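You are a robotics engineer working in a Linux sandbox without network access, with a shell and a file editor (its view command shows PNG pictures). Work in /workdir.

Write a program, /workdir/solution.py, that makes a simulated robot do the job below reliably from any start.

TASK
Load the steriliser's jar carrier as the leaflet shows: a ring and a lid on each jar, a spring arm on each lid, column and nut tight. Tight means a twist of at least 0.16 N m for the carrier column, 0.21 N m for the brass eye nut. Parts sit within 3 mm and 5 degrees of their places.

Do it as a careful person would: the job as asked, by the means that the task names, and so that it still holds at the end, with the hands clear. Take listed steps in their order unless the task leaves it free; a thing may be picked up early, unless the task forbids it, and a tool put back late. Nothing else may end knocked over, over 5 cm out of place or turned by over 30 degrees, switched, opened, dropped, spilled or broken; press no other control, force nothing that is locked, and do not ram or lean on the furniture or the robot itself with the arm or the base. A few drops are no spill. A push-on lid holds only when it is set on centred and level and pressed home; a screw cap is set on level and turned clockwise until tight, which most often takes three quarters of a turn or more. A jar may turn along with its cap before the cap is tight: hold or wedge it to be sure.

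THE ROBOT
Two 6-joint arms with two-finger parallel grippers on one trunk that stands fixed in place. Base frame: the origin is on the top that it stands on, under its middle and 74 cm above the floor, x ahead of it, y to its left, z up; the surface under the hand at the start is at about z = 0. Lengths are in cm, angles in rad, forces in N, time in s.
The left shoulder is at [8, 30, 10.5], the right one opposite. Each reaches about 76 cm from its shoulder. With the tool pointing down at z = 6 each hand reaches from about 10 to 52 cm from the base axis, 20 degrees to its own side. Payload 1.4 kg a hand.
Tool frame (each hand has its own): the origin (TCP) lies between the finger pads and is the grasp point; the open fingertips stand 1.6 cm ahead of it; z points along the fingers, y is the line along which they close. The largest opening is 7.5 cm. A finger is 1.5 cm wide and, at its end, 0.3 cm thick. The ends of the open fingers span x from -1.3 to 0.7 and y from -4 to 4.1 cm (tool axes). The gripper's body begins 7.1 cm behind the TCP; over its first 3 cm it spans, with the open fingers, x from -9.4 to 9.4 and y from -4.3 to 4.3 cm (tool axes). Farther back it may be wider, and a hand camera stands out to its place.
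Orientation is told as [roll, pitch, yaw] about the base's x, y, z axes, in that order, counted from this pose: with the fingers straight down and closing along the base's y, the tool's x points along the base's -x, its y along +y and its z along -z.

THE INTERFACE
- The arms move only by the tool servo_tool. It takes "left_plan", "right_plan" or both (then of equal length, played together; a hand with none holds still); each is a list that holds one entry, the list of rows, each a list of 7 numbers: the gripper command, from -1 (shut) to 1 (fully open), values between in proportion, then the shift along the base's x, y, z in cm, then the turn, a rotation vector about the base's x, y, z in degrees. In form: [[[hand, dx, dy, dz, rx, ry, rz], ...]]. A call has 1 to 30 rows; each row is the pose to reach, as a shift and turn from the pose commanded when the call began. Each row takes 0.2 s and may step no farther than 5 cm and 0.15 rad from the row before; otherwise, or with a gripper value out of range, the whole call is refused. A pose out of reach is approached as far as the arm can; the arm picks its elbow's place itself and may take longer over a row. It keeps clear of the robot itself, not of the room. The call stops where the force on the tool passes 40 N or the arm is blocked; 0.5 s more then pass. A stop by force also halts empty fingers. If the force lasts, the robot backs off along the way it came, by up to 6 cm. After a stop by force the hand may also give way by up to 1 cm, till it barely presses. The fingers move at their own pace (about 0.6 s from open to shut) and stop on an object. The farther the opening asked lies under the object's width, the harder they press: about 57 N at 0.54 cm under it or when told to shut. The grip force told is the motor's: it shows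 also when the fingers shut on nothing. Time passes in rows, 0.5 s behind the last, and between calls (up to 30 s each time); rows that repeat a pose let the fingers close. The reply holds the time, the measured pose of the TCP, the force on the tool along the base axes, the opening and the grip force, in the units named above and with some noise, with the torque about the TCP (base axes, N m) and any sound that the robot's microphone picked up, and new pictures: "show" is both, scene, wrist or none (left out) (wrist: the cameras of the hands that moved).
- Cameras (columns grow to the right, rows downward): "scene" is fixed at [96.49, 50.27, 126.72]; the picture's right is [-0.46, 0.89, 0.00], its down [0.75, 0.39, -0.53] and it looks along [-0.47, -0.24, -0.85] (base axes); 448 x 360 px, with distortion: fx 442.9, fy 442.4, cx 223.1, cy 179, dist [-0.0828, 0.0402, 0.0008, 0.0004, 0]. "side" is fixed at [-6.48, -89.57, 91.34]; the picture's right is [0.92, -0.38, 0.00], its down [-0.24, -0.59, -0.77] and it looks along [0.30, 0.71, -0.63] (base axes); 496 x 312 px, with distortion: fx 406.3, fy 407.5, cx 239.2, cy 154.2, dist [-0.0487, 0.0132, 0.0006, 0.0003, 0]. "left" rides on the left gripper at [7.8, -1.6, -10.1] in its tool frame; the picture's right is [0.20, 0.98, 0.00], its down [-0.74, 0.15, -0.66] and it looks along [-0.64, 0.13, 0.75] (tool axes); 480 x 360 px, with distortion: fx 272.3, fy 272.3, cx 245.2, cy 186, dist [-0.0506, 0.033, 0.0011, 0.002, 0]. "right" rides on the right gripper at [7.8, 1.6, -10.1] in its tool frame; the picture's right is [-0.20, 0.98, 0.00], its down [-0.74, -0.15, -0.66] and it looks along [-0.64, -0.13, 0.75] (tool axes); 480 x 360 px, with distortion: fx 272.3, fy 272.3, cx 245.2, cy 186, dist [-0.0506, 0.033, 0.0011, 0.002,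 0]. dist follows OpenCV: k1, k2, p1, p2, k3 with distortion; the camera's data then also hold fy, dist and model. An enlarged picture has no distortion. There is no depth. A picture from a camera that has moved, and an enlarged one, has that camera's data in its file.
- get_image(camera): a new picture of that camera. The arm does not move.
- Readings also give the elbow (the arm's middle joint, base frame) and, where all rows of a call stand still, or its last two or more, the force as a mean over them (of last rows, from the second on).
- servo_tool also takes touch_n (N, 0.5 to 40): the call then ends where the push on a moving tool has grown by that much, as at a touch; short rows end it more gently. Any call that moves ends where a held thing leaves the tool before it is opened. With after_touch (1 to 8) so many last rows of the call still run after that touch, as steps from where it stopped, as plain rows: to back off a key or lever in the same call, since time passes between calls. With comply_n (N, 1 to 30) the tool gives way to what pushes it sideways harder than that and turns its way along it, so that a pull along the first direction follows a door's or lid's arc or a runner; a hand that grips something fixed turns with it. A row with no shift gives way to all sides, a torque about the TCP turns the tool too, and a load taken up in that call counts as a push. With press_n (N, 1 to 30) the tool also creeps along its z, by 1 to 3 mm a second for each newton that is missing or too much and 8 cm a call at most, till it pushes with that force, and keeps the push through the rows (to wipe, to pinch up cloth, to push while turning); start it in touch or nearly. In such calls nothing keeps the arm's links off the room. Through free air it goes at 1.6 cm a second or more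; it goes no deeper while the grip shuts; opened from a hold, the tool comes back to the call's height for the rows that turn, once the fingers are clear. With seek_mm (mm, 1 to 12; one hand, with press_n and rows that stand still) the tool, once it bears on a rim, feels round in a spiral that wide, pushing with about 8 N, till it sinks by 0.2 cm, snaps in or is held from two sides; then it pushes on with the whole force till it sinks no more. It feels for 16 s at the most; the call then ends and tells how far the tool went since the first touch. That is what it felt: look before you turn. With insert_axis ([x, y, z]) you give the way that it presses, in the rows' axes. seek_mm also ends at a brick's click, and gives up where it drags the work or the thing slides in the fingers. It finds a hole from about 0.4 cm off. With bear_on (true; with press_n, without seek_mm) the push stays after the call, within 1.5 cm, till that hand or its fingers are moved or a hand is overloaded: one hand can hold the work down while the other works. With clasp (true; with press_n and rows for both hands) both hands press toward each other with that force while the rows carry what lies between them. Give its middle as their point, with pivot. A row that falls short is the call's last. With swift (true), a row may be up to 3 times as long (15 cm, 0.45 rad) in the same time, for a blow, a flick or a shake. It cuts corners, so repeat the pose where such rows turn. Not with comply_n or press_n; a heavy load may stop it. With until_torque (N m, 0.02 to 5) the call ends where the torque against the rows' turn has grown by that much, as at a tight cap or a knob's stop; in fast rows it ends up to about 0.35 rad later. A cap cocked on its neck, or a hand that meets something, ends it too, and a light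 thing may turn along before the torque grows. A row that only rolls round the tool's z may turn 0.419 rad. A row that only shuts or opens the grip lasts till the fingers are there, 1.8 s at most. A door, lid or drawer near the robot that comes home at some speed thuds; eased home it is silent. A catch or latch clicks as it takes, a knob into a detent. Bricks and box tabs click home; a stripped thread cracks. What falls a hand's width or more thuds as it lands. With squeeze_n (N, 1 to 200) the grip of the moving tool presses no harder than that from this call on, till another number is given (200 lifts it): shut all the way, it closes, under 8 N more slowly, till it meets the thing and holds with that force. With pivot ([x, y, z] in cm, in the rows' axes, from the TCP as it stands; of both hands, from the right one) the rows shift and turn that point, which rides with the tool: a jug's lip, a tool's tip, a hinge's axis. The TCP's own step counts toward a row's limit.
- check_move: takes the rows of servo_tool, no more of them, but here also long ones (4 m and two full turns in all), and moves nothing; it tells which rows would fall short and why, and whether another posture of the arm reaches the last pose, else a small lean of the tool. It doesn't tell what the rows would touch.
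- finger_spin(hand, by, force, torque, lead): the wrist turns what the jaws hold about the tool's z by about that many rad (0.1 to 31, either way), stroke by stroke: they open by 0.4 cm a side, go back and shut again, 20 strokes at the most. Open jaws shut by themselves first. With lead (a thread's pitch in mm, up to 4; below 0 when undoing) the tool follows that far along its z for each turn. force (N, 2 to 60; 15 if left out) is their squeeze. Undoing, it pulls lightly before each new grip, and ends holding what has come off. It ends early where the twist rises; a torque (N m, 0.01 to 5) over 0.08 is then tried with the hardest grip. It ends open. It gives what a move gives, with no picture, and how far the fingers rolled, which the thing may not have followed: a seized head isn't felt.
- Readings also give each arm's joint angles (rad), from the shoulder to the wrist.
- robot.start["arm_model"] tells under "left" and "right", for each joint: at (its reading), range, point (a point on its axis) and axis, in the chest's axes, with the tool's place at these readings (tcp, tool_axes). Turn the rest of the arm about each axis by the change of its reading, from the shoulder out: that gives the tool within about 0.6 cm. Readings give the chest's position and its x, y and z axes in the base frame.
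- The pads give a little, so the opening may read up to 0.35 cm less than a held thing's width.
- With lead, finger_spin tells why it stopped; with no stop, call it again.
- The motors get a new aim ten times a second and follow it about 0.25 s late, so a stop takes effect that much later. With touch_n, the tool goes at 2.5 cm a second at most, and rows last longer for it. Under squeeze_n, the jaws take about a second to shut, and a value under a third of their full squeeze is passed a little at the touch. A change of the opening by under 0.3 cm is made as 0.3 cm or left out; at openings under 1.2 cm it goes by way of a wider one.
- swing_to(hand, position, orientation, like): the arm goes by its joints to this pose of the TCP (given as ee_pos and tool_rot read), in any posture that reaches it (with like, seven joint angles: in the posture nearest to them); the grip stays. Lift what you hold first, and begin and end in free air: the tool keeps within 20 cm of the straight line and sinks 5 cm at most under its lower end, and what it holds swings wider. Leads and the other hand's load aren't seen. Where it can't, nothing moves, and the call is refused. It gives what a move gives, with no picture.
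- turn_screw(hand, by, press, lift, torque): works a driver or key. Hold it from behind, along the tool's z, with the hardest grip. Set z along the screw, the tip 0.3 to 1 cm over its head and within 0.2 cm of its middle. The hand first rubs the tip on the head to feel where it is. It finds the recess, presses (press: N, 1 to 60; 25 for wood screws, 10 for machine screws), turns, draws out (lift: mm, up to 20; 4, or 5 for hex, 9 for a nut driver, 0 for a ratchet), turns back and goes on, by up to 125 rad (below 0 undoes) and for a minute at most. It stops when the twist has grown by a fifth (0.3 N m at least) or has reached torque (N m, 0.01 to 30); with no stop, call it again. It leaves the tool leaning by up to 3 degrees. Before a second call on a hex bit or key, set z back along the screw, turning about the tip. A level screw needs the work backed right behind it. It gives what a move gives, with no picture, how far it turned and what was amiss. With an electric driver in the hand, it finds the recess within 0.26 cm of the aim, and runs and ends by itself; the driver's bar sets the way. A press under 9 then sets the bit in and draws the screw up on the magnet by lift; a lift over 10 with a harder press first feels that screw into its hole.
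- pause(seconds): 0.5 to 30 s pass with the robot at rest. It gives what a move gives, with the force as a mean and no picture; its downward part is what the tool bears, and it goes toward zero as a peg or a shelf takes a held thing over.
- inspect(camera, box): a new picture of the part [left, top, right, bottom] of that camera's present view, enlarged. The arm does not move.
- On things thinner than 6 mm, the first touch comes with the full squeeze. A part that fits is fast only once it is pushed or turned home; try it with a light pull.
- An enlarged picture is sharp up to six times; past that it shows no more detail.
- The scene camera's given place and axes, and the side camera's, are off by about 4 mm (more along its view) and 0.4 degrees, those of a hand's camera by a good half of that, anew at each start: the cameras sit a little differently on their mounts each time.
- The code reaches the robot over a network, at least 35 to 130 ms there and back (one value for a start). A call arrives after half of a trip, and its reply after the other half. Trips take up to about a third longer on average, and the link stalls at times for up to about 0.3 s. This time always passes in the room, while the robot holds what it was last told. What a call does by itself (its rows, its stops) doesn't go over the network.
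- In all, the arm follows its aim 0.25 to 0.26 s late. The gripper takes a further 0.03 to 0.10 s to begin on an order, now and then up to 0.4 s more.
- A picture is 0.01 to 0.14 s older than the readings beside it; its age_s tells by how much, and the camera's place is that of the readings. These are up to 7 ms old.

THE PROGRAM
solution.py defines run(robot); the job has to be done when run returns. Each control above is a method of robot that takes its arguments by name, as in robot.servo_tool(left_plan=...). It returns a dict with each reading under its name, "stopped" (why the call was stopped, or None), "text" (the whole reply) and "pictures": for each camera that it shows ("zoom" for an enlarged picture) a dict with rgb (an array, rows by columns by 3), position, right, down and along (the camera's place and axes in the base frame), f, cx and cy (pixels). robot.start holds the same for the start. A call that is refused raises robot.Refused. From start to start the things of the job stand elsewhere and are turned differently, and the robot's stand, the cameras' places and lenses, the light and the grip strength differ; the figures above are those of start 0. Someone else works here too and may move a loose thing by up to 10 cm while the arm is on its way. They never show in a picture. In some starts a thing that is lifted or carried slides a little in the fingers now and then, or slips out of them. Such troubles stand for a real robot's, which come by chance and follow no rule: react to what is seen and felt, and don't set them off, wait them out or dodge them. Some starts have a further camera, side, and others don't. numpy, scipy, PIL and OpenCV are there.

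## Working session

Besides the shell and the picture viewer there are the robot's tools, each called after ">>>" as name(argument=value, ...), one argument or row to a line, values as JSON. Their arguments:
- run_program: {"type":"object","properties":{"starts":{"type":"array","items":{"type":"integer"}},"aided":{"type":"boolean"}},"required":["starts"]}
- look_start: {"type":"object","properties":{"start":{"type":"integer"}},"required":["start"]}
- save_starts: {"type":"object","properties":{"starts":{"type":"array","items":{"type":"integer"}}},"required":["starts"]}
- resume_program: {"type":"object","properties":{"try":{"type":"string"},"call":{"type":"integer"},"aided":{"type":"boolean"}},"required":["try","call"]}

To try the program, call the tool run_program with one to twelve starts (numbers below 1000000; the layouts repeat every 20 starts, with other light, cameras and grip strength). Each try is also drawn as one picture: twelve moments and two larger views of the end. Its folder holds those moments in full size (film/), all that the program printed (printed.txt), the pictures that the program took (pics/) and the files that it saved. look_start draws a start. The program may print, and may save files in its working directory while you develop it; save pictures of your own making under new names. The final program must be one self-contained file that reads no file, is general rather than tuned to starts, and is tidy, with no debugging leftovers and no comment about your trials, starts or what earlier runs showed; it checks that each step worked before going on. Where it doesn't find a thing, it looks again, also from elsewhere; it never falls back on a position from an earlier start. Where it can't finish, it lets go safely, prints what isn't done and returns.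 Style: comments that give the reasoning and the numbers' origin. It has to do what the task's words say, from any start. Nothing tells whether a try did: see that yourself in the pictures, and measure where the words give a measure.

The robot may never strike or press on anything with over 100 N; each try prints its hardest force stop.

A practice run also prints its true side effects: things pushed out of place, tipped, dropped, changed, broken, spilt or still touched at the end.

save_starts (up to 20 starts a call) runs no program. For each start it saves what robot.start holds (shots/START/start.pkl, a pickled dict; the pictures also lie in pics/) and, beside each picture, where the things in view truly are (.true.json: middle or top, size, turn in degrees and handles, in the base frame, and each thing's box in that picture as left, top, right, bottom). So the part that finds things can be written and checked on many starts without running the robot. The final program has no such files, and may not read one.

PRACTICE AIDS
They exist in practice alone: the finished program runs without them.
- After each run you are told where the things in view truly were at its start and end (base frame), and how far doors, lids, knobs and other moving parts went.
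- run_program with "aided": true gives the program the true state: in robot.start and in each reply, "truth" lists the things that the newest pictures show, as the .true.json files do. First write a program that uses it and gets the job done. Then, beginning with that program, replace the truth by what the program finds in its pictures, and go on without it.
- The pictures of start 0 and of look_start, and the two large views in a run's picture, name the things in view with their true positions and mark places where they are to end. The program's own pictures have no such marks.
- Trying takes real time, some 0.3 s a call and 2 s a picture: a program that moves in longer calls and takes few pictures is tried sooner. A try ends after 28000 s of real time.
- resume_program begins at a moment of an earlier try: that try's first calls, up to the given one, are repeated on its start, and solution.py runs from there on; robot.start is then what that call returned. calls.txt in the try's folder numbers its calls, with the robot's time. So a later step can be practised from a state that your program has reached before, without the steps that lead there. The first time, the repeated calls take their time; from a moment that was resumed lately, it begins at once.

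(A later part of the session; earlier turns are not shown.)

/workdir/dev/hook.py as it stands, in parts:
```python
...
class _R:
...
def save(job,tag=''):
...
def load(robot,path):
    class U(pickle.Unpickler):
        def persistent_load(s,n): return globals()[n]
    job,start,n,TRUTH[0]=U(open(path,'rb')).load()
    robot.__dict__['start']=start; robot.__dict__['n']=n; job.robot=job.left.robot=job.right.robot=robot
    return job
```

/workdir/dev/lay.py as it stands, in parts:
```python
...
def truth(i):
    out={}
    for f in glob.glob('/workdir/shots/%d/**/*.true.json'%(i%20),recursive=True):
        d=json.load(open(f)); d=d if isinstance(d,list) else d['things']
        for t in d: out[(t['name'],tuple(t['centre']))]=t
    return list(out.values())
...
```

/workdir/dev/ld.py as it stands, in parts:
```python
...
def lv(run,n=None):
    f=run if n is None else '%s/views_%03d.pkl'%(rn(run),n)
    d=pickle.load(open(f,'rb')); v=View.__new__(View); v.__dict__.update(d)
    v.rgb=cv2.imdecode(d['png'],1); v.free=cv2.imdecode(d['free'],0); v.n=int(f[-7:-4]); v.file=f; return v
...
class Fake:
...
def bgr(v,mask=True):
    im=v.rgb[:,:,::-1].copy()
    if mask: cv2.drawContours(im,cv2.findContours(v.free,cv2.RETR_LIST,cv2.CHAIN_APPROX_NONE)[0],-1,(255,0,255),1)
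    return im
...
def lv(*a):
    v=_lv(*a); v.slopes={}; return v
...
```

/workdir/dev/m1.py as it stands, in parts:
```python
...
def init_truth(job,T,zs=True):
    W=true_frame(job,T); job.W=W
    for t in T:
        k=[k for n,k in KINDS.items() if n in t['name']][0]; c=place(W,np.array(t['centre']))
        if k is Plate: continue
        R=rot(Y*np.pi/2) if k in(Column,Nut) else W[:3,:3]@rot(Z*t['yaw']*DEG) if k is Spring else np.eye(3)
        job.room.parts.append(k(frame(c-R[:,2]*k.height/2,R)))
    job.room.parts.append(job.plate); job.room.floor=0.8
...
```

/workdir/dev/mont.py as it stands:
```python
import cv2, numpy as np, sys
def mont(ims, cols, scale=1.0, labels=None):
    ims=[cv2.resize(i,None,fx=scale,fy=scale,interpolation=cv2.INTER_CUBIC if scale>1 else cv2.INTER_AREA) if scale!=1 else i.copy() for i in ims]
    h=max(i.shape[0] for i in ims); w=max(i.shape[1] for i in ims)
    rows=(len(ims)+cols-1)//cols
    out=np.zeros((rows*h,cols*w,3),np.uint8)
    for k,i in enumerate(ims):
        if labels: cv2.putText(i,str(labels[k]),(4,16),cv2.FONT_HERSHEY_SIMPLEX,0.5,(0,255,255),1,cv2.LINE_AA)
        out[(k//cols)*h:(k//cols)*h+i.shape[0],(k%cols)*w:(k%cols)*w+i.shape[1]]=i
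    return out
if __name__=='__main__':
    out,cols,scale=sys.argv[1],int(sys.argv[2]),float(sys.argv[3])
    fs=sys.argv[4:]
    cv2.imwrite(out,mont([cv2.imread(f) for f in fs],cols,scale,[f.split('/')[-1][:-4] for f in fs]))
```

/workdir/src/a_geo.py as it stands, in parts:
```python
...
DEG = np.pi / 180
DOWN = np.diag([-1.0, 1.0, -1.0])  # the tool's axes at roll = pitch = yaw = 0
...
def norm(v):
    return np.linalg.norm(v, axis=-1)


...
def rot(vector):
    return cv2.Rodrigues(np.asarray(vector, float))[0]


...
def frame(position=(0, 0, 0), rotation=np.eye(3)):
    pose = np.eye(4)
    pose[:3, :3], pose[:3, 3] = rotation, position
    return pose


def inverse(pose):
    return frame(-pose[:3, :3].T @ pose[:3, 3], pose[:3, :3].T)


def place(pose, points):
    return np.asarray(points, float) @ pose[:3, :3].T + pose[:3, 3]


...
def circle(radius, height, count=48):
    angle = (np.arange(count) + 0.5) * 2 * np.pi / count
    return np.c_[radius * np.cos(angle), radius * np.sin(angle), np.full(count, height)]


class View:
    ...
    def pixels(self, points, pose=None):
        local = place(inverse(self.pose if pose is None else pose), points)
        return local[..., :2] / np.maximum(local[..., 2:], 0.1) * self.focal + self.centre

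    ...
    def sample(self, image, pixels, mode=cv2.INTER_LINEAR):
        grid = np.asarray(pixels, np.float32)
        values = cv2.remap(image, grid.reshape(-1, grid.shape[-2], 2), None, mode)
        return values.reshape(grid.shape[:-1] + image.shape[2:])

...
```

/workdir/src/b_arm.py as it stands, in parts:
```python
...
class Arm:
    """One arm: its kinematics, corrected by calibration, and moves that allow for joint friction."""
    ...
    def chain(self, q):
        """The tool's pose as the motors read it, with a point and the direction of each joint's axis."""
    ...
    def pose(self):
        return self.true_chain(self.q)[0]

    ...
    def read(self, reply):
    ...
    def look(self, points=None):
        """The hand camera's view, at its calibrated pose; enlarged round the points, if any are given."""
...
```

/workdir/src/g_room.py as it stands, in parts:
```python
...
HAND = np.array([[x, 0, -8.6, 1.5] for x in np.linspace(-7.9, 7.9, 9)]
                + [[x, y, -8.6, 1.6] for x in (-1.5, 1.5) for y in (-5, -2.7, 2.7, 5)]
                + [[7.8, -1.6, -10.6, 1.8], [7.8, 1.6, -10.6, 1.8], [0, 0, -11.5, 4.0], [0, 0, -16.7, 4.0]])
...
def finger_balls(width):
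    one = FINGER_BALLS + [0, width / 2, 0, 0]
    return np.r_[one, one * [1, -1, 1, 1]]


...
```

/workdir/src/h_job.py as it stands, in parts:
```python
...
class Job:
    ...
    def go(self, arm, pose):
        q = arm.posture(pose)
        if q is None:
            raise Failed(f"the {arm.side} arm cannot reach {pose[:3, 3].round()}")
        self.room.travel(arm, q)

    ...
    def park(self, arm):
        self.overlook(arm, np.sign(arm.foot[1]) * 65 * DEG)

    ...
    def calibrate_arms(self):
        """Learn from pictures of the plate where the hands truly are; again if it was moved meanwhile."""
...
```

```bash
cd /workdir; cat src/g_room.py src/h_job.py dev/hook.py dev/m1.py dev/e7.py dev/ld.py dev/lay.py dev/mk.sh
```

```text
# ---------------------------------------------------------------- getting about

MAT_TOP = 0.8
TALLEST = 8.5  # a jar that stands askew on a mat
# The hand behind the fingers as balls (x, y, z, radius) in the tool's axes: the bar that spans
# 9.4 cm to either side, the body, the camera of either hand, and the wrist's motors.
HAND = np.array([[x, 0, -8.6, 1.5] for x in np.linspace(-7.9, 7.9, 9)]
                + [[x, y, -8.6, 1.6] for x in (-1.5, 1.5) for y in (-5, -2.7, 2.7, 5)]
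                + [[7.8, -1.6, -10.6, 1.8], [7.8, 1.6, -10.6, 1.8], [0, 0, -11.5, 4.0], [0, 0, -16.7, 4.0]])
# One finger likewise, y counted from its inner face.
FINGER_BALLS = np.array([[x, 0.2, z, 0.25] for x in (-0.8, 0.45) for z in (1.35, 0.4, -0.6)]
                        + [[-0.4, 0.7, -2.2, 0.9], [-0.7, 1.1, -4.0, 1.3], [-1.0, 1.3, -6.0, 1.6]])


def finger_balls(width):
    one = FINGER_BALLS + [0, width / 2, 0, 0]
    return np.r_[one, one * [1, -1, 1, 1]]


class Room:
    """What is known to stand on the table, and ways for the arms that keep clear of it."""

    def __init__(self, arms):
        self.arms, self.parts = arms, []
        self.floor = TALLEST  # until the table has been surveyed, anything may stand anywhere

    def clearance(self, arm, poses, balls, skip=(), floor=None):
        """For each pose of an arm's tool, the least gap between these balls and anything else."""
        points = np.einsum("pij,bj->pbi", np.array(poses)[:, :3], np.c_[balls[:, :3], np.ones(len(balls))])
        gaps = [points[..., 2] - (self.floor if floor is None else floor)]
        gaps += [part.distance(points) for part in self.parts if part not in skip]
        gaps.append(norm(points[..., :2]) - 4)  # the robot's pole
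        for other in self.arms:
            if other is arm:
                gaps.append(norm(points - arm.foot - Z * np.clip(points[..., 2:], 0, 11)) - 5.5)
            else:  # the robot's own guard stops an arm well before it meets the other one
                pose, joints, _ = other.true_chain(other.q)
                line = np.r_[[other.foot], joints[1:], [pose[:3, 3]]]
                line = np.linspace(line[:-1], line[1:], 5).reshape(-1, 3)
                gaps.append(cKDTree(line).query(points)[0] - 12)
        return (np.min(gaps, 0) - balls[:, 3]).min(1)

    @staticmethod
    def raised(arm, q, height):
        """Joint angles with the TCP at least this high, drawn in or leaning outward as far as it takes."""
        pose = arm.true_chain(q)[0]
        if pose[2, 3] >= height:
            return q
        outward = unit(flat(pose[:3, 3] - arm.foot))
        for lean, inward in sorted(itertools.product(range(0, 36, 5), (0, 2, 4, 7, 10)), key=lambda c: c[0] + 2 * c[1]):
            goal = frame(flat(pose[:3, 3]) + Z * height - outward * inward,
                         rot(cross(outward, Z) * lean * DEG) @ pose[:3, :3])
            found = arm.solve(goal, q)
            if found is not None:
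                return found
        return None

    def travel(self, arm, goal):
        """Go to these joint angles by the lowest way that leaves 2 cm to everything."""
        balls = np.r_[HAND, finger_balls(arm.width)]
        if arm.held:
            balls = np.r_[balls, np.c_[place(arm.hold, arm.held.hull), np.full(len(arm.held.hull), 0.3)]]
        best = None
        for height in (0, 8, 11, 14, 17, 20, 23):
            stops = [arm.q, self.raised(arm, arm.q, height), self.raised(arm, goal, height), goal]
            if any(q is None for q in stops):
                continue
            path = [a + (b - a) * share for a, b in zip(stops, stops[1:]) if np.any(a != b)
                    for share in np.linspace(0, 1, int(np.abs(b - a) @ [12, 10, 8, 5, 4, 4]) + 2)[1:]] or [goal]
            poses = np.array([arm.true_chain(q)[0] for q in [arm.q] + path])
            gaps = self.clearance(arm, poses, balls, [arm.held])
            # Next to either end the way needs no more room than that end has.
            needed = np.minimum(2.0, np.minimum(*(gaps[end] + 0.3 * norm(poses[:, :3, 3] - poses[end, :3, 3])
                                                  for end in (0, -1))))
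            spare = (gaps - needed).min()
            if best is None or spare > best[0]:
                best = spare, path
            if spare > -0.1:
                break
        if best[0] < -1.2:
            raise Failed(f"there is no clear way for the {arm.side} arm")
        for _ in range(3):
            arm.follow(best[1])
            if np.abs(arm.q - goal).max() < 0.06:
                return
            rest = np.argmin([norm(q - arm.q) for q in best[1]])
            best = best[0], best[1][rest:]
        raise Failed(f"the {arm.side} arm was held up on its way")


# ---------------------------------------------------------------- the job

class Job:
    def __init__(self, robot):
        self.robot = robot
        self.left, self.right = Arm(robot, "left"), Arm(robot, "right")
        self.room = Room((self.left, self.right))
        self.plate = None

    def go(self, arm, pose):
        q = arm.posture(pose)
        if q is None:
            raise Failed(f"the {arm.side} arm cannot reach {pose[:3, 3].round()}")
        self.room.travel(arm, q)

    def overlook(self, arm, direction, reach=24.0, height=20.0, lean=15 * DEG, roll=0.0):
        self.go(arm, arm.leaning(arm.foot + reach * heading(direction) + Z * height, lean, roll))

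    def park(self, arm):
        self.overlook(arm, np.sign(arm.foot[1]) * 65 * DEG)

    # -- calibration

    def spot_plate(self):
        """Look round with the left hand till the plate is found; gives its rough middle."""
        for reach, direction in itertools.product((20, 32), (-20, 15, -50, 45)):
            self.overlook(self.left, direction * DEG, reach, 17 if reach < 25 else 15, 8 * DEG)
            found = find_plate(self.left.look(), self.left.tip + 10 * heading(direction * DEG), 26)
            if found is not None:
                return flat(found[:3, 3])
        raise Failed("the carrier base was not found")

    def calibration_postures(self, arm, middle, count):
        """Postures that show the plate and differ as much as they can, in an order that makes short ways."""
        draw, found = np.random.default_rng(0), []
        eye = inverse(arm.pose) @ arm.camera
        outward = rot(Z * bearing(middle - arm.foot))
        for _ in range(1500):
            lean, side, roll, distance = draw.uniform([-15, -35, -112, 24], [35, 35, 112, 42])
            tool = outward @ rot(-Y * lean * DEG) @ rot(X * side * DEG) @ rot(Z * roll * DEG) @ DOWN
            sight = tool @ eye[:3, :3] @ unit(np.array([0, -0.25, 1]))  # above the fingertips
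            pose = frame(middle - distance * sight - tool @ eye[:3, 3], tool)
            # The leaflet stands beyond the plate; near the foot the hand would meet its own arm.
            reach = norm(flat(place(pose, HAND[:, :3]) - arm.foot))
            if (sight[2] < -0.6 and 13 < reach.min() and reach.max() < max(42, norm(middle - arm.foot) - 8)
                    and self.room.clearance(arm, [pose], np.r_[HAND, finger_balls(OPENING)])[0] > 2):
                q = arm.posture(pose)
                found += [] if q is None else [q]
            if len(found) > 6 * count:
                break
        chosen = found[:1]
        while len(chosen) < min(count, len(found)):
            chosen.append(max(found, key=lambda q: norm(np.array(chosen) - q).min()))
        return sorted(chosen, key=lambda q: q[5])

    def plate_views(self, arm, middle, count):
        views = []
        for q in self.calibration_postures(arm, middle, count):
            self.room.travel(arm, q)
            view = arm.look(middle + circle(Plate.radius + 1, PLATE_TOP))
            view.plate = find_plate(view, middle, 15)
            views += [] if view.plate is None else [view]
        return views

    def calibrate_arms(self):
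        """Learn from pictures of the plate where the hands truly are; again if it was moved meanwhile."""
        for _ in range(3):
            views = self.plate_views(self.left, self.spot_plate(), 12)
            if len(views) >= 7:
                pose, misfit = calibrate(self.left, views)
                print(f"left arm calibrated on {len(views)} views, misfit {10 * misfit:.2f} mm")
                if misfit < 0.1:
                    break
        else:
            raise Failed("the left arm could not be calibrated")
        self.plate = Plate(pose)
        self.park(self.left)
        views = self.plate_views(self.right, pose[:3, 3], 8)
        misfit = calibrate(self.right, views, pose)[1]
        print(f"right arm calibrated on {len(views)} views, misfit {10 * misfit:.2f} mm")


# ======================= dev only
import pickle, time, os, re
np.set_printoptions(precision=2, suppress=True, linewidth=220)
VIEWS=[0]; TRUTH=[None]; TAG=['']
_look=Arm.look
class _R:
    def __init__(s,robot): s.__dict__['r']=robot; s.__dict__['n']=0
    def __getattr__(s,k):
        f=getattr(s.r,k)
        if k in('start','Refused'): return f
        def g(**kw):
            r=f(**kw); s.__dict__['n']+=1
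            if r.get('truth') is not None: TRUTH[0]=r['truth']
            if r.get('stopped'): print('   [call %d %s stopped: %s]'%(s.n,k,r['stopped']))
            if k=='servo_tool' and re.search('short|reach|itself|clear',r['text']): print('   [call %d text: %s]'%(s.n,' '.join(l for l in r['text'].split('\n') if not re.match('(left_|right_|clock|chest|truth)',l))[:400]))
            return r
        return g
def _look2(self,*a,**k):
    v=_look(self,*a,**k); VIEWS[0]+=1
    d={k:x for k,x in v.__dict__.items() if k in('focal','centre','pose','size','q','on_tool','tool')}
    d.update(png=cv2.imencode('.png',v.rgb)[1],free=cv2.imencode('.png',v.free)[1],side=self.side,width=self.width,truth=TRUTH[0],tag=TAG[0],call=getattr(self.robot,'n',0),errors=self.errors,mount=self.mount,told=self.told)
    pickle.dump(d,open('views_%03d.pkl'%VIEWS[0],'wb')); v.n=VIEWS[0]
    return v
Arm.look=_look2
def things(name,r=None): return [t for t in (r or TRUTH[0]) if name in t['name']]
def show(a,tag=''):
    T=a.pose; print(tag,'#%d'%a.robot.n,'t',a.reply.get('clock'),'tip',T[:3,3],'z',T[:3,2],'F',a.force,'T',a.torque,'w',a.width,'gf',a.reply[a.side+'_finger_force'])
def snap(robot,name,P,w=14,cam='scene'):
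    v=View(robot.start['pictures'][cam]); u=v.pixels(np.array(P,float)); s=w*v.focal[0]/norm(v.pose[:3,3]-P)
    s=max(s,v.size[0]/6); sz=np.array([s,s*v.size[1]/v.size[0]]); c=np.clip(u-sz/2,0,v.size-sz)
    r=robot.inspect(camera=cam,box=[int(x) for x in (*c,*(c+sz))]); cv2.imwrite(name+'.png',r['pictures']['zoom']['rgb'][:,:,::-1]); return r
def jgo(a,q,**k):
    n=int(np.abs(q-a.q).max()/0.1)+1
    return a.follow([a.q+(q-a.q)*(i+1)/n for i in range(n)],**k)

KINDS={'base':Plate,'cherry':Jar,'jar ring':Ring,'jar lid':Lid,'spring':Spring,'column':Column,'nut':Nut}
def true_frame(job,T):
    """base frame -> calibrated frame, through the plate"""
    b=things('base',T)[0]; P=frame([*b['centre'][:2],0],rot(Z*b['yaw']*DEG))
    return same_way(job.plate.pose,P)@inverse(P)

def save(job,tag=''):
    arms=(job.left,job.right); r=job.robot; keep=[(a.robot,a.reply) for a in arms]
    job.robot=None
    for a in arms: a.robot=None; a.reply={k:v for k,v in a.reply.items() if k!='pictures'}
    import io
    class P(pickle.Pickler):
        def persistent_id(s,o): return o.__name__ if isinstance(o,type) and globals().get(o.__name__) is o and o.__module__==Job.__module__ else None
    f=open('state_%04d.pkl'%r.n,'wb'); P(f).dump((job,r.start,r.n,TRUTH[0])); f.close(); print('saved',r.n,tag)
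    job.robot=r
    for a,(x,y) in zip(arms,keep): a.robot,a.reply=x,y
def load(robot,path):
    class U(pickle.Unpickler):
        def persistent_load(s,n): return globals()[n]
    job,start,n,TRUTH[0]=U(open(path,'rb')).load()
    robot.__dict__['start']=start; robot.__dict__['n']=n; job.robot=job.left.robot=job.right.robot=robot
    return job
def zoom(a,part,m=1.2):
    c=part.middle; P=place(part.pose,part.hull); return a.look(c+(P-c)*(1+m/max(part.radius,2)))
def view_pose(job,a,c,roll=0,h=8,zmin=10.5):
    for lean in (0,10,20,30,40):
        p=a.leaning(c,lean*DEG,roll*DEG); p=shifted(p,-p[:3,2]*max(h,(zmin-c[2])/np.cos(lean*DEG))); q=a.posture(p)
        if q is not None and job.room.clearance(a,[p],HAND)[0]>1: return q
def init_truth(job,T,zs=True):
    W=true_frame(job,T); job.W=W
    for t in T:
        k=[k for n,k in KINDS.items() if n in t['name']][0]; c=place(W,np.array(t['centre']))
        if k is Plate: continue
        R=rot(Y*np.pi/2) if k in(Column,Nut) else W[:3,:3]@rot(Z*t['yaw']*DEG) if k is Spring else np.eye(3)
        job.room.parts.append(k(frame(c-R[:,2]*k.height/2,R)))
    job.room.parts.append(job.plate); job.room.floor=0.8
def lying_fit(part,views):
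    k=type(part); c=part.middle
    Rs=[rot(Z*a)@rot(Y*np.pi/2)@rot(Z*b) for a in np.arange(16)*np.pi/8 for b in ((0,np.pi/6) if k is Column else (0,.8,1.57,2.4))]
    part.pose,s=max((fit_edges(k,frame(c-R[:,2]*k.height/2,R),views,[1,1,1,.3,.3,.3],(.8,.6,.4,.25,.15,.1,.06)) for R in Rs),key=lambda x:x[1]); return s
def refit(a,part,d=(.5,.5,.5,.1,.1,.1),tag=''):
    v=zoom(a,part); p,s=fit_edges(type(part),part.pose,[v],d); m=part.middle; ax=part.axis; part.pose=p
    print(' refit',tag,part.name,'view',v.n,'%.2f'%s,'moved',part.middle-m,'%.1f deg'%(between(ax,part.axis)/DEG),'tilt %.1f'%(between(Z,part.axis)/DEG)); return s
def inhand(a,d=(.5,.5,.5,.1,.1,.1)):
    a.held.pose=a.pose@a.hold; s=refit(a,a.held,d,'in hand'); a.hold=inverse(a.pose)@a.held.pose; print('   hold',a.hold[:3,3],a.hold[:3,2]); return s
def precise(a,goal,tag=''):
    for i in range(5):
        a.line(goal,step=.5); e=a.tip-goal[:3,3]; r=norm(rotvec(goal@inverse(a.pose)))/DEG
        print('   settle',tag,e*10,'%.2f'%r)
        if norm(e)<.05 and r<.8: break
def run(robot):
    robot=_R(robot); T=TRUTH[0]=robot.start['truth']
    job=Job(robot); TAG[0]='cal'; job.calibrate_arms(); L,Rr=job.left,job.right; TAG[0]=''
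    init_truth(job,T)
    # fingers seen by the other camera
    job.go(L,L.leaning(np.array([27,12,13.]),10*DEG)); 
    for roll in (0,90):
        job.go(L,frame([27,10,14.],rot(Z*(-90+roll)*DEG)@rot(-Y*(8 if roll==0 else 0)*DEG)@DOWN))
        job.go(Rr,frame([27,-16,12.],rot(Z*90*DEG)@rot(-Y*38*DEG)@DOWN))
        v=Rr.look(place(L.pose,np.array(list(itertools.product((-4,4),(-5,5),(2.5,-8)))))); pickle.dump(L.pose,open('L%d.pkl'%v.n,'wb'))
    job.park(Rr); save(job)
import glob,pickle,os,sys
sys.path.insert(0,'/workdir/dev')
for _f in sorted(glob.glob('/workdir/src/*.py')): exec(compile(open(_f).read(),_f,'exec'))
np.set_printoptions(precision=2, suppress=True, linewidth=220)
from mont import mont
def lv(run,n=None):
    f=run if n is None else '%s/views_%03d.pkl'%(rn(run),n)
    d=pickle.load(open(f,'rb')); v=View.__new__(View); v.__dict__.update(d)
    v.rgb=cv2.imdecode(d['png'],1); v.free=cv2.imdecode(d['free'],0); v.n=int(f[-7:-4]); v.file=f; return v
def rn(run):
    return run if '/' in run else sorted(glob.glob('/workdir/runs/%s*'%run))[-1]
def lvs(run): return [lv(f) for f in sorted(glob.glob(rn(run)+'/views_*.pkl'))]
class Fake:
    def __init__(s,i): s.start=pickle.load(open('/workdir/shots/%d/start.pkl'%(i%20),'rb'))
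def bgr(v,mask=True):
    im=v.rgb[:,:,::-1].copy()
    if mask: cv2.drawContours(im,cv2.findContours(v.free,cv2.RETR_LIST,cv2.CHAIN_APPROX_NONE)[0],-1,(255,0,255),1)
    return im
def things(name,tr): return [t for t in tr if name in t['name']]
_lv=lv
def lv(*a):
    v=_lv(*a); v.slopes={}; return v
KINDS={'base':Plate,'cherry':Jar,'jar ring':Ring,'jar lid':Lid,'spring':Spring,'column':Column,'nut':Nut}
def kind_of(name): return [k for n,k in KINDS.items() if n in name][0]
def draw(v,kind,pose,S=2,enh=False,crop=True,col=(0,255,255)):
    im=bgr(v,0)
    if enh:
        f=im.astype(np.float32); b=cv2.GaussianBlur(f,(0,0),15); im=np.clip(128+(cv2.GaussianBlur(f,(0,0),.7)-b)*3+(b-128)*.6,0,255).astype(np.uint8)
    u=v.pixels(place(pose,kind(pose).hull)); c=(u.min(0)+u.max(0))/2; w=(u.max(0)-u.min(0)).max()*1.15
    N=int(240*S); s=N/w; M=np.array([[s,0,N/2-s*c[0]],[0,s,N/2-s*c[1]]])
    im=cv2.warpAffine(im,M,(N,N),flags=cv2.INTER_CUBIC)
    sh=np.r_[kind.outline,kind.details]
    for p in showing(sh,pose,v)[2]: cv2.circle(im,tuple((16*(M@np.r_[p,1])).round().astype(int)),int(10*S),col,-1,cv2.LINE_AA,4)
    return im
def groups(run):
    W=pickle.load(open(rn(run)+'/W.pkl','rb')); vs=[v for v in lvs(run) if v.tag not in('cal','survey')]; out=[]
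    for t in W['T']:
        c=place(W['W'],np.array(t['centre'])); g=[v for v in vs if v.tag==t['name']]
        g=[v for v in g if min((x for x in W['T'] if x['name']==t['name']),key=lambda x:norm(v.pixels(place(W['W'],np.array(x['centre'])))-v.size/2)) is t]
        if g: out.append((kind_of(t['name']),t,c,g))
    return out
exec(open('/workdir/dev/ld.py').read())
import json
def truth(i):
    out={}
    for f in glob.glob('/workdir/shots/%d/**/*.true.json'%(i%20),recursive=True):
        d=json.load(open(f)); d=d if isinstance(d,list) else d['things']
        for t in d: out[(t['name'],tuple(t['centre']))]=t
    return list(out.values())
if __name__=='__main__':
  L=np.array([6,30,0]);R=np.array([6,-30,0])
  for i in range(20):
    T=truth(i); r=lambda t,F:int(round(norm(flat(np.array(t['centre'])-F))))
    s='%2d'%i
    for nm in ['base','column','cherry','spring']: s+=' %s '%nm[:3]+','.join('%d'%r(t,L)+('t%d'%t['tilt'] if t['tilt']%90>1 else '') for t in things(nm,T))
    for nm in ['jar ring','jar lid','nut']: s+=' %s '%nm[-3:]+','.join('%d/%d'%(r(t,L),r(t,R))+('t%d'%t['tilt'] if t['tilt']>1 else '') for t in things(nm,T))
    print(s)
  print([t for t in T if 'nut' in t['name'] or 'col' in t['name']], set(t['name'] for t in T))
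#!/bin/bash
# usage: mk.sh [extra files]  : src/*.py + hook + extras
cd /workdir; cat src/*.py dev/hook.py "$@" > solution.py; python3 -c "import ast;ast.parse(open('solution.py').read())"
```

View /workdir/start0/pics/000_scene.png

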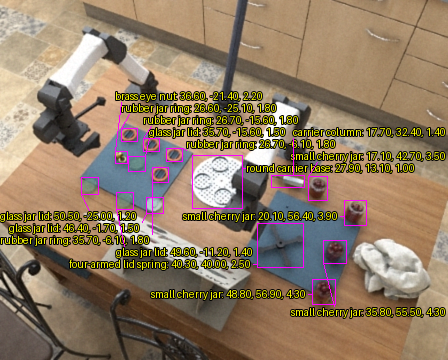

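```bash
cd /workdir; python3 - <<'E'
exec(open('dev/lay.py').read().split("if __name__")[0])
for t in truth(5): print(t['name'],t['centre'],t.get('size'),t['yaw'],t['tilt'])
E
cat > dev/e7.py <<'E'
def run(robot):
    robot=_R(robot); T=TRUTH[0]=robot.start['truth']
    job=Job(robot); TAG[0]='cal'; job.calibrate_arms(); L,Rr=job.left,job.right; TAG[0]=''
    init_truth(job,T); job.park(Rr); save(job)
    # fingers seen by the other camera
    for roll in (0,90):
        job.go(L,frame([27,10,14.],rot(Z*(-90+roll)*DEG)@rot(-Y*(8 if roll==0 else 0)*DEG)@DOWN))
        job.go(Rr,frame([27,-16,12.],rot(Z*90*DEG)@rot(-Y*38*DEG)@DOWN))
        v=Rr.look(place(L.pose,np.array(list(itertools.product((-4,4),(-5,5),(2.5,-8)))))); pickle.dump(L.pose,open('L%d.pkl'%v.n,'wb'))
        v=Rr.look(); pickle.dump(L.pose,open('L%d.pkl'%v.n,'wb'))
        job.park(Rr)
    save(job)
E
dev/mk.sh dev/m1.py dev/e7.py; ls shots/5 shots/5/pics
```

```text
round carrier base [27.5, 29.6, 1.0] [20.0, 20.0, 2.0] -89.0 0
small cherry jar [1.1, 64.2, 3.5] [5.4, 5.4, 7.0] -106.0 0
rubber jar ring [21.7, 12.7, 1.8] [5.6, 5.6, 0.3] -91.0 0
glass jar lid [28.7, 1.3, 1.5] [5.4, 5.4, 1.3] -180.0 0
small cherry jar [12.6, 62.6, 3.5] [5.4, 5.4, 7.0] 12.0 0
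rubber jar ring [21.5, 3.2, 1.8] [5.6, 5.6, 0.3] -91.0 0
glass jar lid [34.2, -10.4, 1.5] [5.4, 5.4, 1.3] 144.0 0
small cherry jar [30.8, 70.5, 4.3] [5.4, 5.4, 7.0] -90.0 0
rubber jar ring [21.4, -6.3, 1.8] [5.6, 5.6, 0.3] -91.0 0
glass jar lid [39.7, 12.4, 1.5] [5.4, 5.4, 1.3] -91.0 0
small cherry jar [39.8, 70.5, 4.3] [5.4, 5.4, 7.0] -90.0 0
rubber jar ring [30.7, 12.5, 1.8] [5.6, 5.6, 0.3] -91.0 0
glass jar lid [45.3, -3.9, 1.2] [5.4, 5.4, 1.3] 73.0 12
four-armed lid spring [33.6, 46.5, 1.5] [14.9, 14.9, 1.4] 75.0 0
carrier column [12.8, 49.5, 1.4] [2.9, 2.9, 10.6] 91.0 90
brass eye nut [38.2, -3.6, 2.2] [2.9, 2.8, 4.4] 24.0 90
shots/5:
pics
start.pkl

shots/5/pics:
000_left.json
000_left.png
000_left.true.json
000_right.json
000_right.png
000_right.true.json
000_scene.json
000_scene.png
000_scene.true.json
000_side.json
000_side.png
000_side.true.json
```

>>> run_program(
  starts=[5],
  aided=true,
)

```text
start 5: the program ran to its end; ended at 154 s after 62 calls; force stops 0; side effects: none; picture: runs/012_start5/film.png
truly, at the start (base frame, cm): round carrier base middle [27.5, 29.6, 1.0], turned -89.0 degrees; small cherry jar middle [1.1, 64.2, 3.5], turned -106.0 degrees; rubber jar ring middle [21.7, 12.7, 1.8], turned -91.0 degrees; glass jar lid middle [28.7, 1.3, 1.5], turned -180.0 degrees; small cherry jar middle [12.6, 62.6, 3.5], turned 12.0 degrees; rubber jar ring middle [21.5, 3.2, 1.8], turned -91.0 degrees; glass jar lid middle [34.2, -10.4, 1.5], turned 144.0 degrees; small cherry jar middle [30.8, 70.5, 4.3], turned -90.0 degrees; rubber jar ring middle [21.4, -6.3, 1.8], turned -91.0 degrees; glass jar lid middle [39.7, 12.4, 1.5], turned -91.0 degrees; small cherry jar middle [39.8, 70.5, 4.3], turned -90.0 degrees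; rubber jar ring middle [30.7, 12.5, 1.8], turned -91.0 degrees; glass jar lid middle [45.3, -3.9, 1.2], turned 73.0 degrees; four-armed lid spring middle [33.6, 46.5, 1.5], turned 75.0 degrees; carrier column middle [12.8, 49.5, 1.4], turned 91.0 degrees; brass eye nut middle [38.2, -3.6, 2.2], turned 24.0 degrees
truly, at the end (base frame, cm): round carrier base middle [27.5, 29.6, 1.0], turned -89.0 degrees; small cherry jar middle [1.1, 64.2, 3.5], turned -106.0 degrees; rubber jar ring middle [21.7, 12.7, 1.8], turned -91.0 degrees; glass jar lid middle [28.7, 1.3, 1.5], turned -180.0 degrees; small cherry jar middle [12.6, 62.6, 3.5], turned 12.0 degrees; rubber jar ring middle [21.5, 3.2, 1.8], turned -91.0 degrees; glass jar lid middle [34.2, -10.4, 1.5], turned 144.0 degrees; small cherry jar middle [30.8, 70.5, 4.3], turned -90.0 degrees; rubber jar ring middle [21.4, -6.3, 1.8], turned -91.0 degrees; glass jar lid middle [39.7, 12.4, 1.5], turned -91.0 degrees; small cherry jar middle [39.8, 70.5, 4.3], turned -90.0 degrees; rubber jar ring middle [30.7, 12.5, 1.8], turned -91.0 degrees; glass jar lid middle [45.3, -3.9, 1.2], turned 73.0 degrees; four-armed lid spring middle [33.6, 46.5, 1.5], turned 75.0 degrees; carrier column middle [12.8, 49.5, 1.4], turned 91.0 degrees; brass eye nut middle [38.2, -3.6, 2.2], turned 24.0 degrees
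left arm calibrated on 12 views, misfit 0.32 mm
right arm calibrated on 6 views, misfit 0.35 mm
saved 47 
saved 62
```

```bash
cd /workdir; ls runs/012_start5 | head -50; python3 - <<'E'
exec(open('dev/ld.py').read())
ims=[]
for f in sorted(glob.glob('runs/012_start5/L*.pkl')):
    n=int(f.split('/L')[1][:-4]); v=lv('012',n); P=pickle.load(open(f,'rb'))
    im=cv2.resize(bgr(v,0),None,fx=1.5,fy=1.5,interpolation=cv2.INTER_CUBIC)
    for b in np.r_[HAND,finger_balls(7.5)]:
        p=place(P,b[:3]); u=v.pixels(p)*1.5; r=b[3]*v.focal[0]*1.5/norm(p-v.pose[:3,3])
        cv2.circle(im,tuple(u.round().astype(int)),int(r),(0,255,255),1)
    ims.append(im); print(n,im.shape)
cv2.imwrite('v/t.png',np.vstack([np.hstack(ims[:2]),np.hstack(ims[2:])]))
E
```

```text
L22.pkl
L23.pkl
L24.pkl
L25.pkl
calls.txt
film
film.png
pics
printed.txt
solution.py
state_0047.pkl
state_0062.pkl
views_001.pkl
views_002.pkl
views_003.pkl
views_004.pkl
views_005.pkl
views_006.pkl
views_007.pkl
views_008.pkl
views_009.pkl
views_010.pkl
views_011.pkl
views_012.pkl
views_013.pkl
views_014.pkl
views_015.pkl
views_016.pkl
views_017.pkl
views_018.pkl
views_019.pkl
views_020.pkl
views_021.pkl
views_022.pkl
views_023.pkl
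views_024.pkl
views_025.pkl
22 (537, 720, 3)
23 (540, 720, 3)
24 (537, 720, 3)
25 (540, 720, 3)Traceback (most recent call last):
  File "<stdin>", line 10, in <module>
    return _nx.concatenate(arrs, 1, dtype=dtype, casting=casting)
           ~~~~~~~~~~~~~~~^^^^^^^^^^^^^^^^^^^^^^^^^^^^^^^^^^^^^^^
ValueError: all the input array dimensions except for the concatenation axis must match exactly, but along dimension 0, the array at index 0 has size 537 and the array at index 1 has size 540
```

View /workdir/v/t.png

```text
The path /workdir/v/t.png does not exist. Please provide a valid path.
```

```bash
cd /workdir; cat dev/mont.py; python3 - <<'E'
exec(open('dev/ld.py').read())
ims=[]
for f in sorted(glob.glob('runs/012_start5/L*.pkl')):
    n=int(f.split('/L')[1][:-4]); v=lv('012',n); P=pickle.load(open(f,'rb'))
    im=cv2.resize(bgr(v,0),None,fx=1.5,fy=1.5,interpolation=cv2.INTER_CUBIC)
    for b in np.r_[HAND,finger_balls(7.5)]:
        p=place(P,b[:3]); u=v.pixels(p)*1.5; r=b[3]*v.focal[0]*1.5/norm(p-v.pose[:3,3])
        cv2.circle(im,tuple(u.round().astype(int)),int(r),(0,255,255),1)
    ims.append(im[:537]); print(n,im.shape)
cv2.imwrite('v/t.png',np.vstack([np.hstack(ims[:2]),np.hstack(ims[2:])]))
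E
```

```text
import cv2, numpy as np, sys
def mont(ims, cols, scale=1.0, labels=None):
    ims=[cv2.resize(i,None,fx=scale,fy=scale,interpolation=cv2.INTER_CUBIC if scale>1 else cv2.INTER_AREA) if scale!=1 else i.copy() for i in ims]
    h=max(i.shape[0] for i in ims); w=max(i.shape[1] for i in ims)
    rows=(len(ims)+cols-1)//cols
    out=np.zeros((rows*h,cols*w,3),np.uint8)
    for k,i in enumerate(ims):
        if labels: cv2.putText(i,str(labels[k]),(4,16),cv2.FONT_HERSHEY_SIMPLEX,0.5,(0,255,255),1,cv2.LINE_AA)
        out[(k//cols)*h:(k//cols)*h+i.shape[0],(k%cols)*w:(k%cols)*w+i.shape[1]]=i
    return out
if __name__=='__main__':
    out,cols,scale=sys.argv[1],int(sys.argv[2]),float(sys.argv[3])
    fs=sys.argv[4:]
    cv2.imwrite(out,mont([cv2.imread(f) for f in fs],cols,scale,[f.split('/')[-1][:-4] for f in fs]))
22 (537, 720, 3)
23 (540, 720, 3)
24 (537, 720, 3)
25 (540, 720, 3)
```

View /workdir/v/t.png

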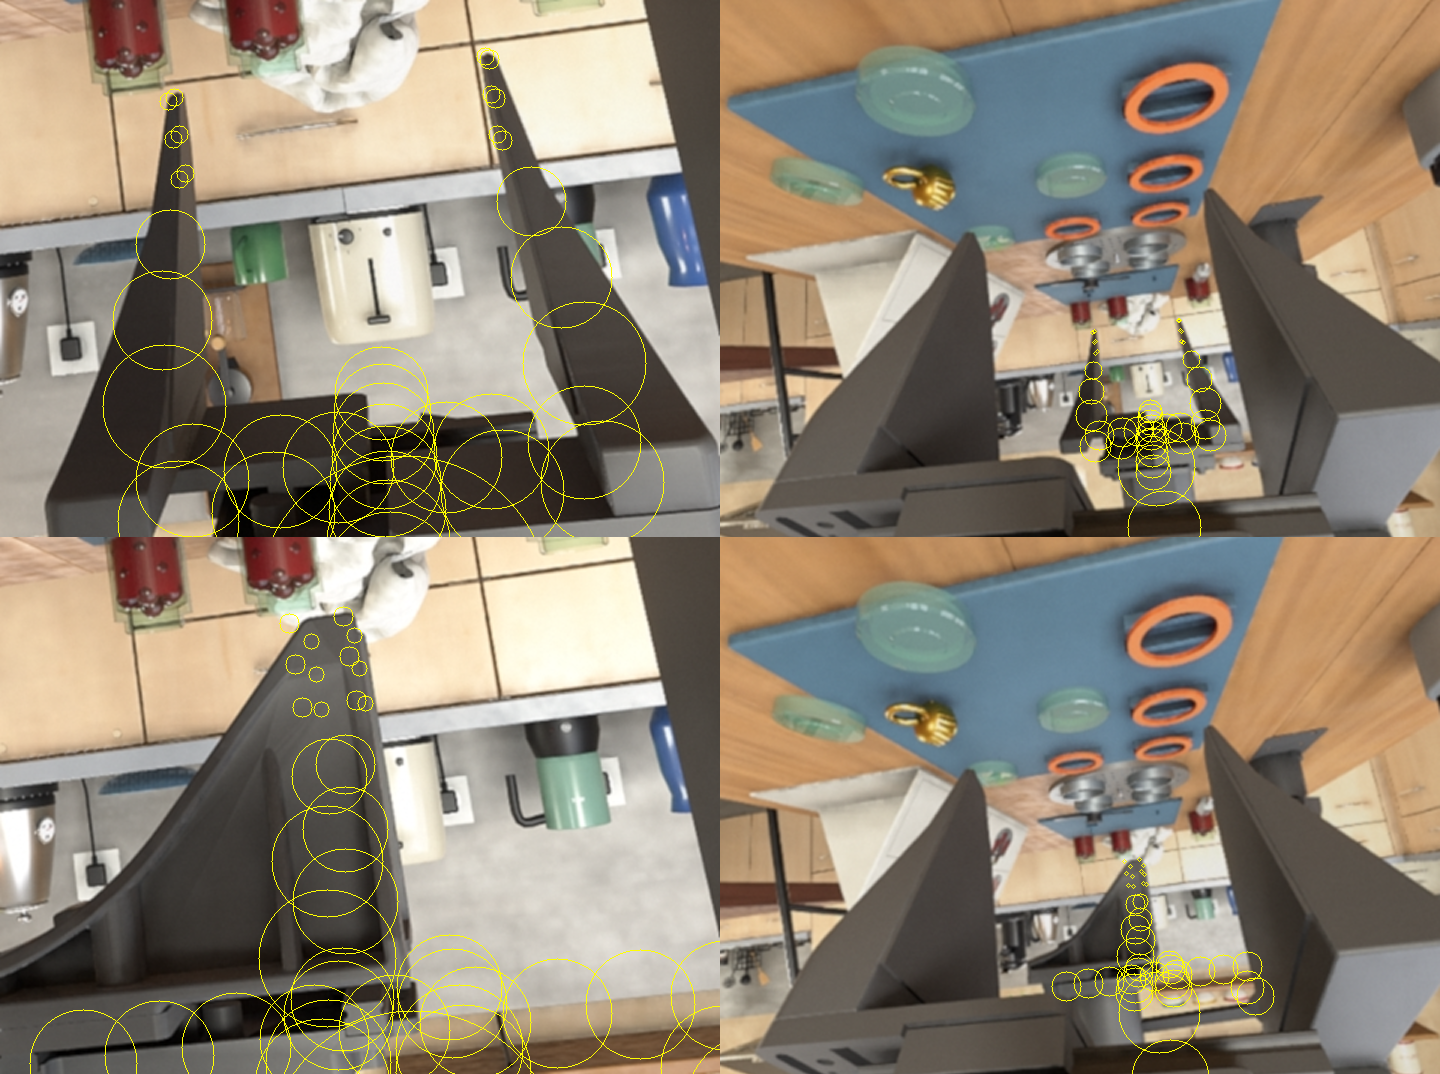

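```bash
cd /workdir; python3 - <<'E'
exec(open('dev/ld.py').read())
ims=[]
for n in (24,25):
    v=lv('012',n); P=pickle.load(open('runs/012_start5/L%d.pkl'%n,'rb'))
    e=place(inverse(P),v.pose[:3,3]); print(e)
    y=np.sign(e[1])*4.2
    xs=np.arange(-12,12,.03); zs=np.arange(-20,3,.03)
    pts=np.stack(np.broadcast_arrays(xs[None],y,zs[:,None]),-1)
    im=v.sample(v.rgb,v.pixels(place(P,pts)),cv2.INTER_CUBIC)[:,:,::-1].copy()
    im=(255*(im/255.)**.7).astype(np.uint8)
    for x in range(-12,12):
        for z in range(-20,3):
            cv2.circle(im,(int((x+12)/.03),int((z+20)/.03)),3 if x%5==0 and z%5==0 else 1,(0,0,255) if x==0 or z==0 else (0,255,255),-1)
    ims.append(im)
cv2.imwrite('v/t.png',np.hstack(ims))
E
```

```text
[  1.5  -38.    -1.18]
[  1.5  -38.    -1.18]
```

View /workdir/v/t.png

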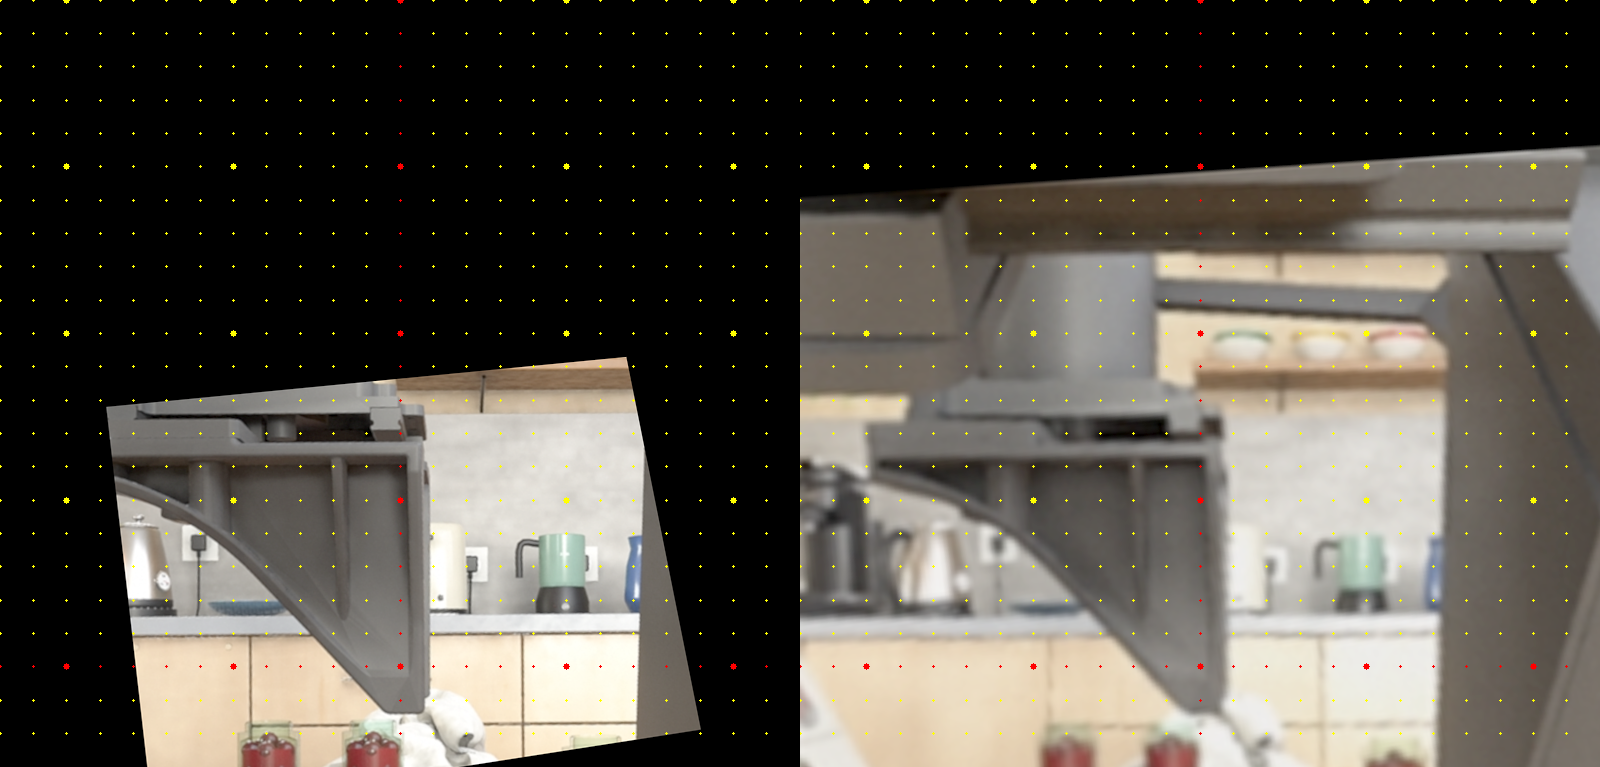

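```bash
cd /workdir; python3 - <<'E'
exec(open('dev/ld.py').read())
a=Arm(Fake(5),'left')
pose,pts,ax=a.chain(a.q)
print(place(inverse(pose),pts)); print(ax@pose[:3,:3]); print(a.limits/DEG); print(a.q)
print(Fake(5).start['arm_model']['left'])
E
```

```text
[[ 33.76   1.1    4.47]
 [ 31.77   0.98   0.37]
 [ 20.81   0.33 -23.64]
 [ -4.4   -0.14 -24.03]
 [ -8.35  -0.07 -16.64]
 [ -4.4    0.01 -13.1 ]]
[[-0.    0.02  1.  ]
 [-0.02  1.   -0.02]
 [-0.02  1.   -0.02]
 [-0.02  1.   -0.02]
 [-1.   -0.02  0.  ]
 [ 0.   -0.   -1.  ]]
[[-148.  -88.    2.  -88.    2. -118.]
 [ 173.  118.  175.   88.  178.  118.]]
[0.01 0.43 1.37 1.35 1.55 0.02]
{'at': [0.00908, 0.42987, 0.0, 1.36642, 1.3467, 1.55142, 0.01833], 'range': [[-2.58309, 3.01942], [-1.53589, 2.05949], [0.0, 0.0], [0.03491, 3.05433], [-1.53589, 1.53589], [0.03491, 3.10669], [-2.05949, 2.05949]], 'point': [[6.0, 30.0, -4.09], [8.0, 29.98, 0.0], [8.0, 29.98, 0.0], [19.0, 29.88, 24.0], [44.22, 29.65, 24.37], [48.16, 29.62, 16.97], [44.2, 29.59, 13.44]], 'axis': [[0.0, 0.0, -1.0], [0.0091, 1.0, 0.0], [0.0, 0.0, 0.0], [0.0091, 1.0, 0.0], [0.0091, 1.0, 0.0], [1.0, -0.0091, -0.0014], [0.0015, 0.0193, 0.9998]], 'slides': [False, False, False, False, False, False, False], 'tcp': [39.78, 29.29, 0.35], 'tool_axes': [[-1.0, -0.0093, 0.0017], [-0.0093, 0.9998, -0.0193], [-0.0015, -0.0193, -0.9998]]}
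```

```bash
cd /workdir; python3 - <<'E'
exec(open('dev/ld.py').read())
ims=[]
for n in (22,):
    v=lv('012',n); P=pickle.load(open('runs/012_start5/L%d.pkl'%n,'rb'))
    e=place(inverse(P),v.pose[:3,3]); print(e)
    xs=np.arange(-8,8,.02); zs=np.arange(-10,3,.02)
    pts=np.stack(np.broadcast_arrays(0.7,xs[None],zs[:,None]),-1)
    im=v.sample(v.rgb,v.pixels(place(P,pts)),cv2.INTER_CUBIC)[:,:,::-1].copy()
    im=(255*(im/255.)**.6).astype(np.uint8)
    for x in range(-8,8):
        for z in range(-10,3):
            cv2.circle(im,(int((x+8)/.02),int((z+10)/.02)),3 if x%5==0 and z%5==0 else 1,(0,0,255) if x==0 or z==0 else (0,255,255),-1)
    ims.append(im)
v=lv('012',1); im=bgr(v); ims.append(cv2.resize((255*(im/255.)**.6).astype(np.uint8),None,fx=1.6,fy=1.6))
cv2.imwrite('v/t.png',mont(ims,2))
E
```

```text
[-38.07  -1.23   3.79]
```

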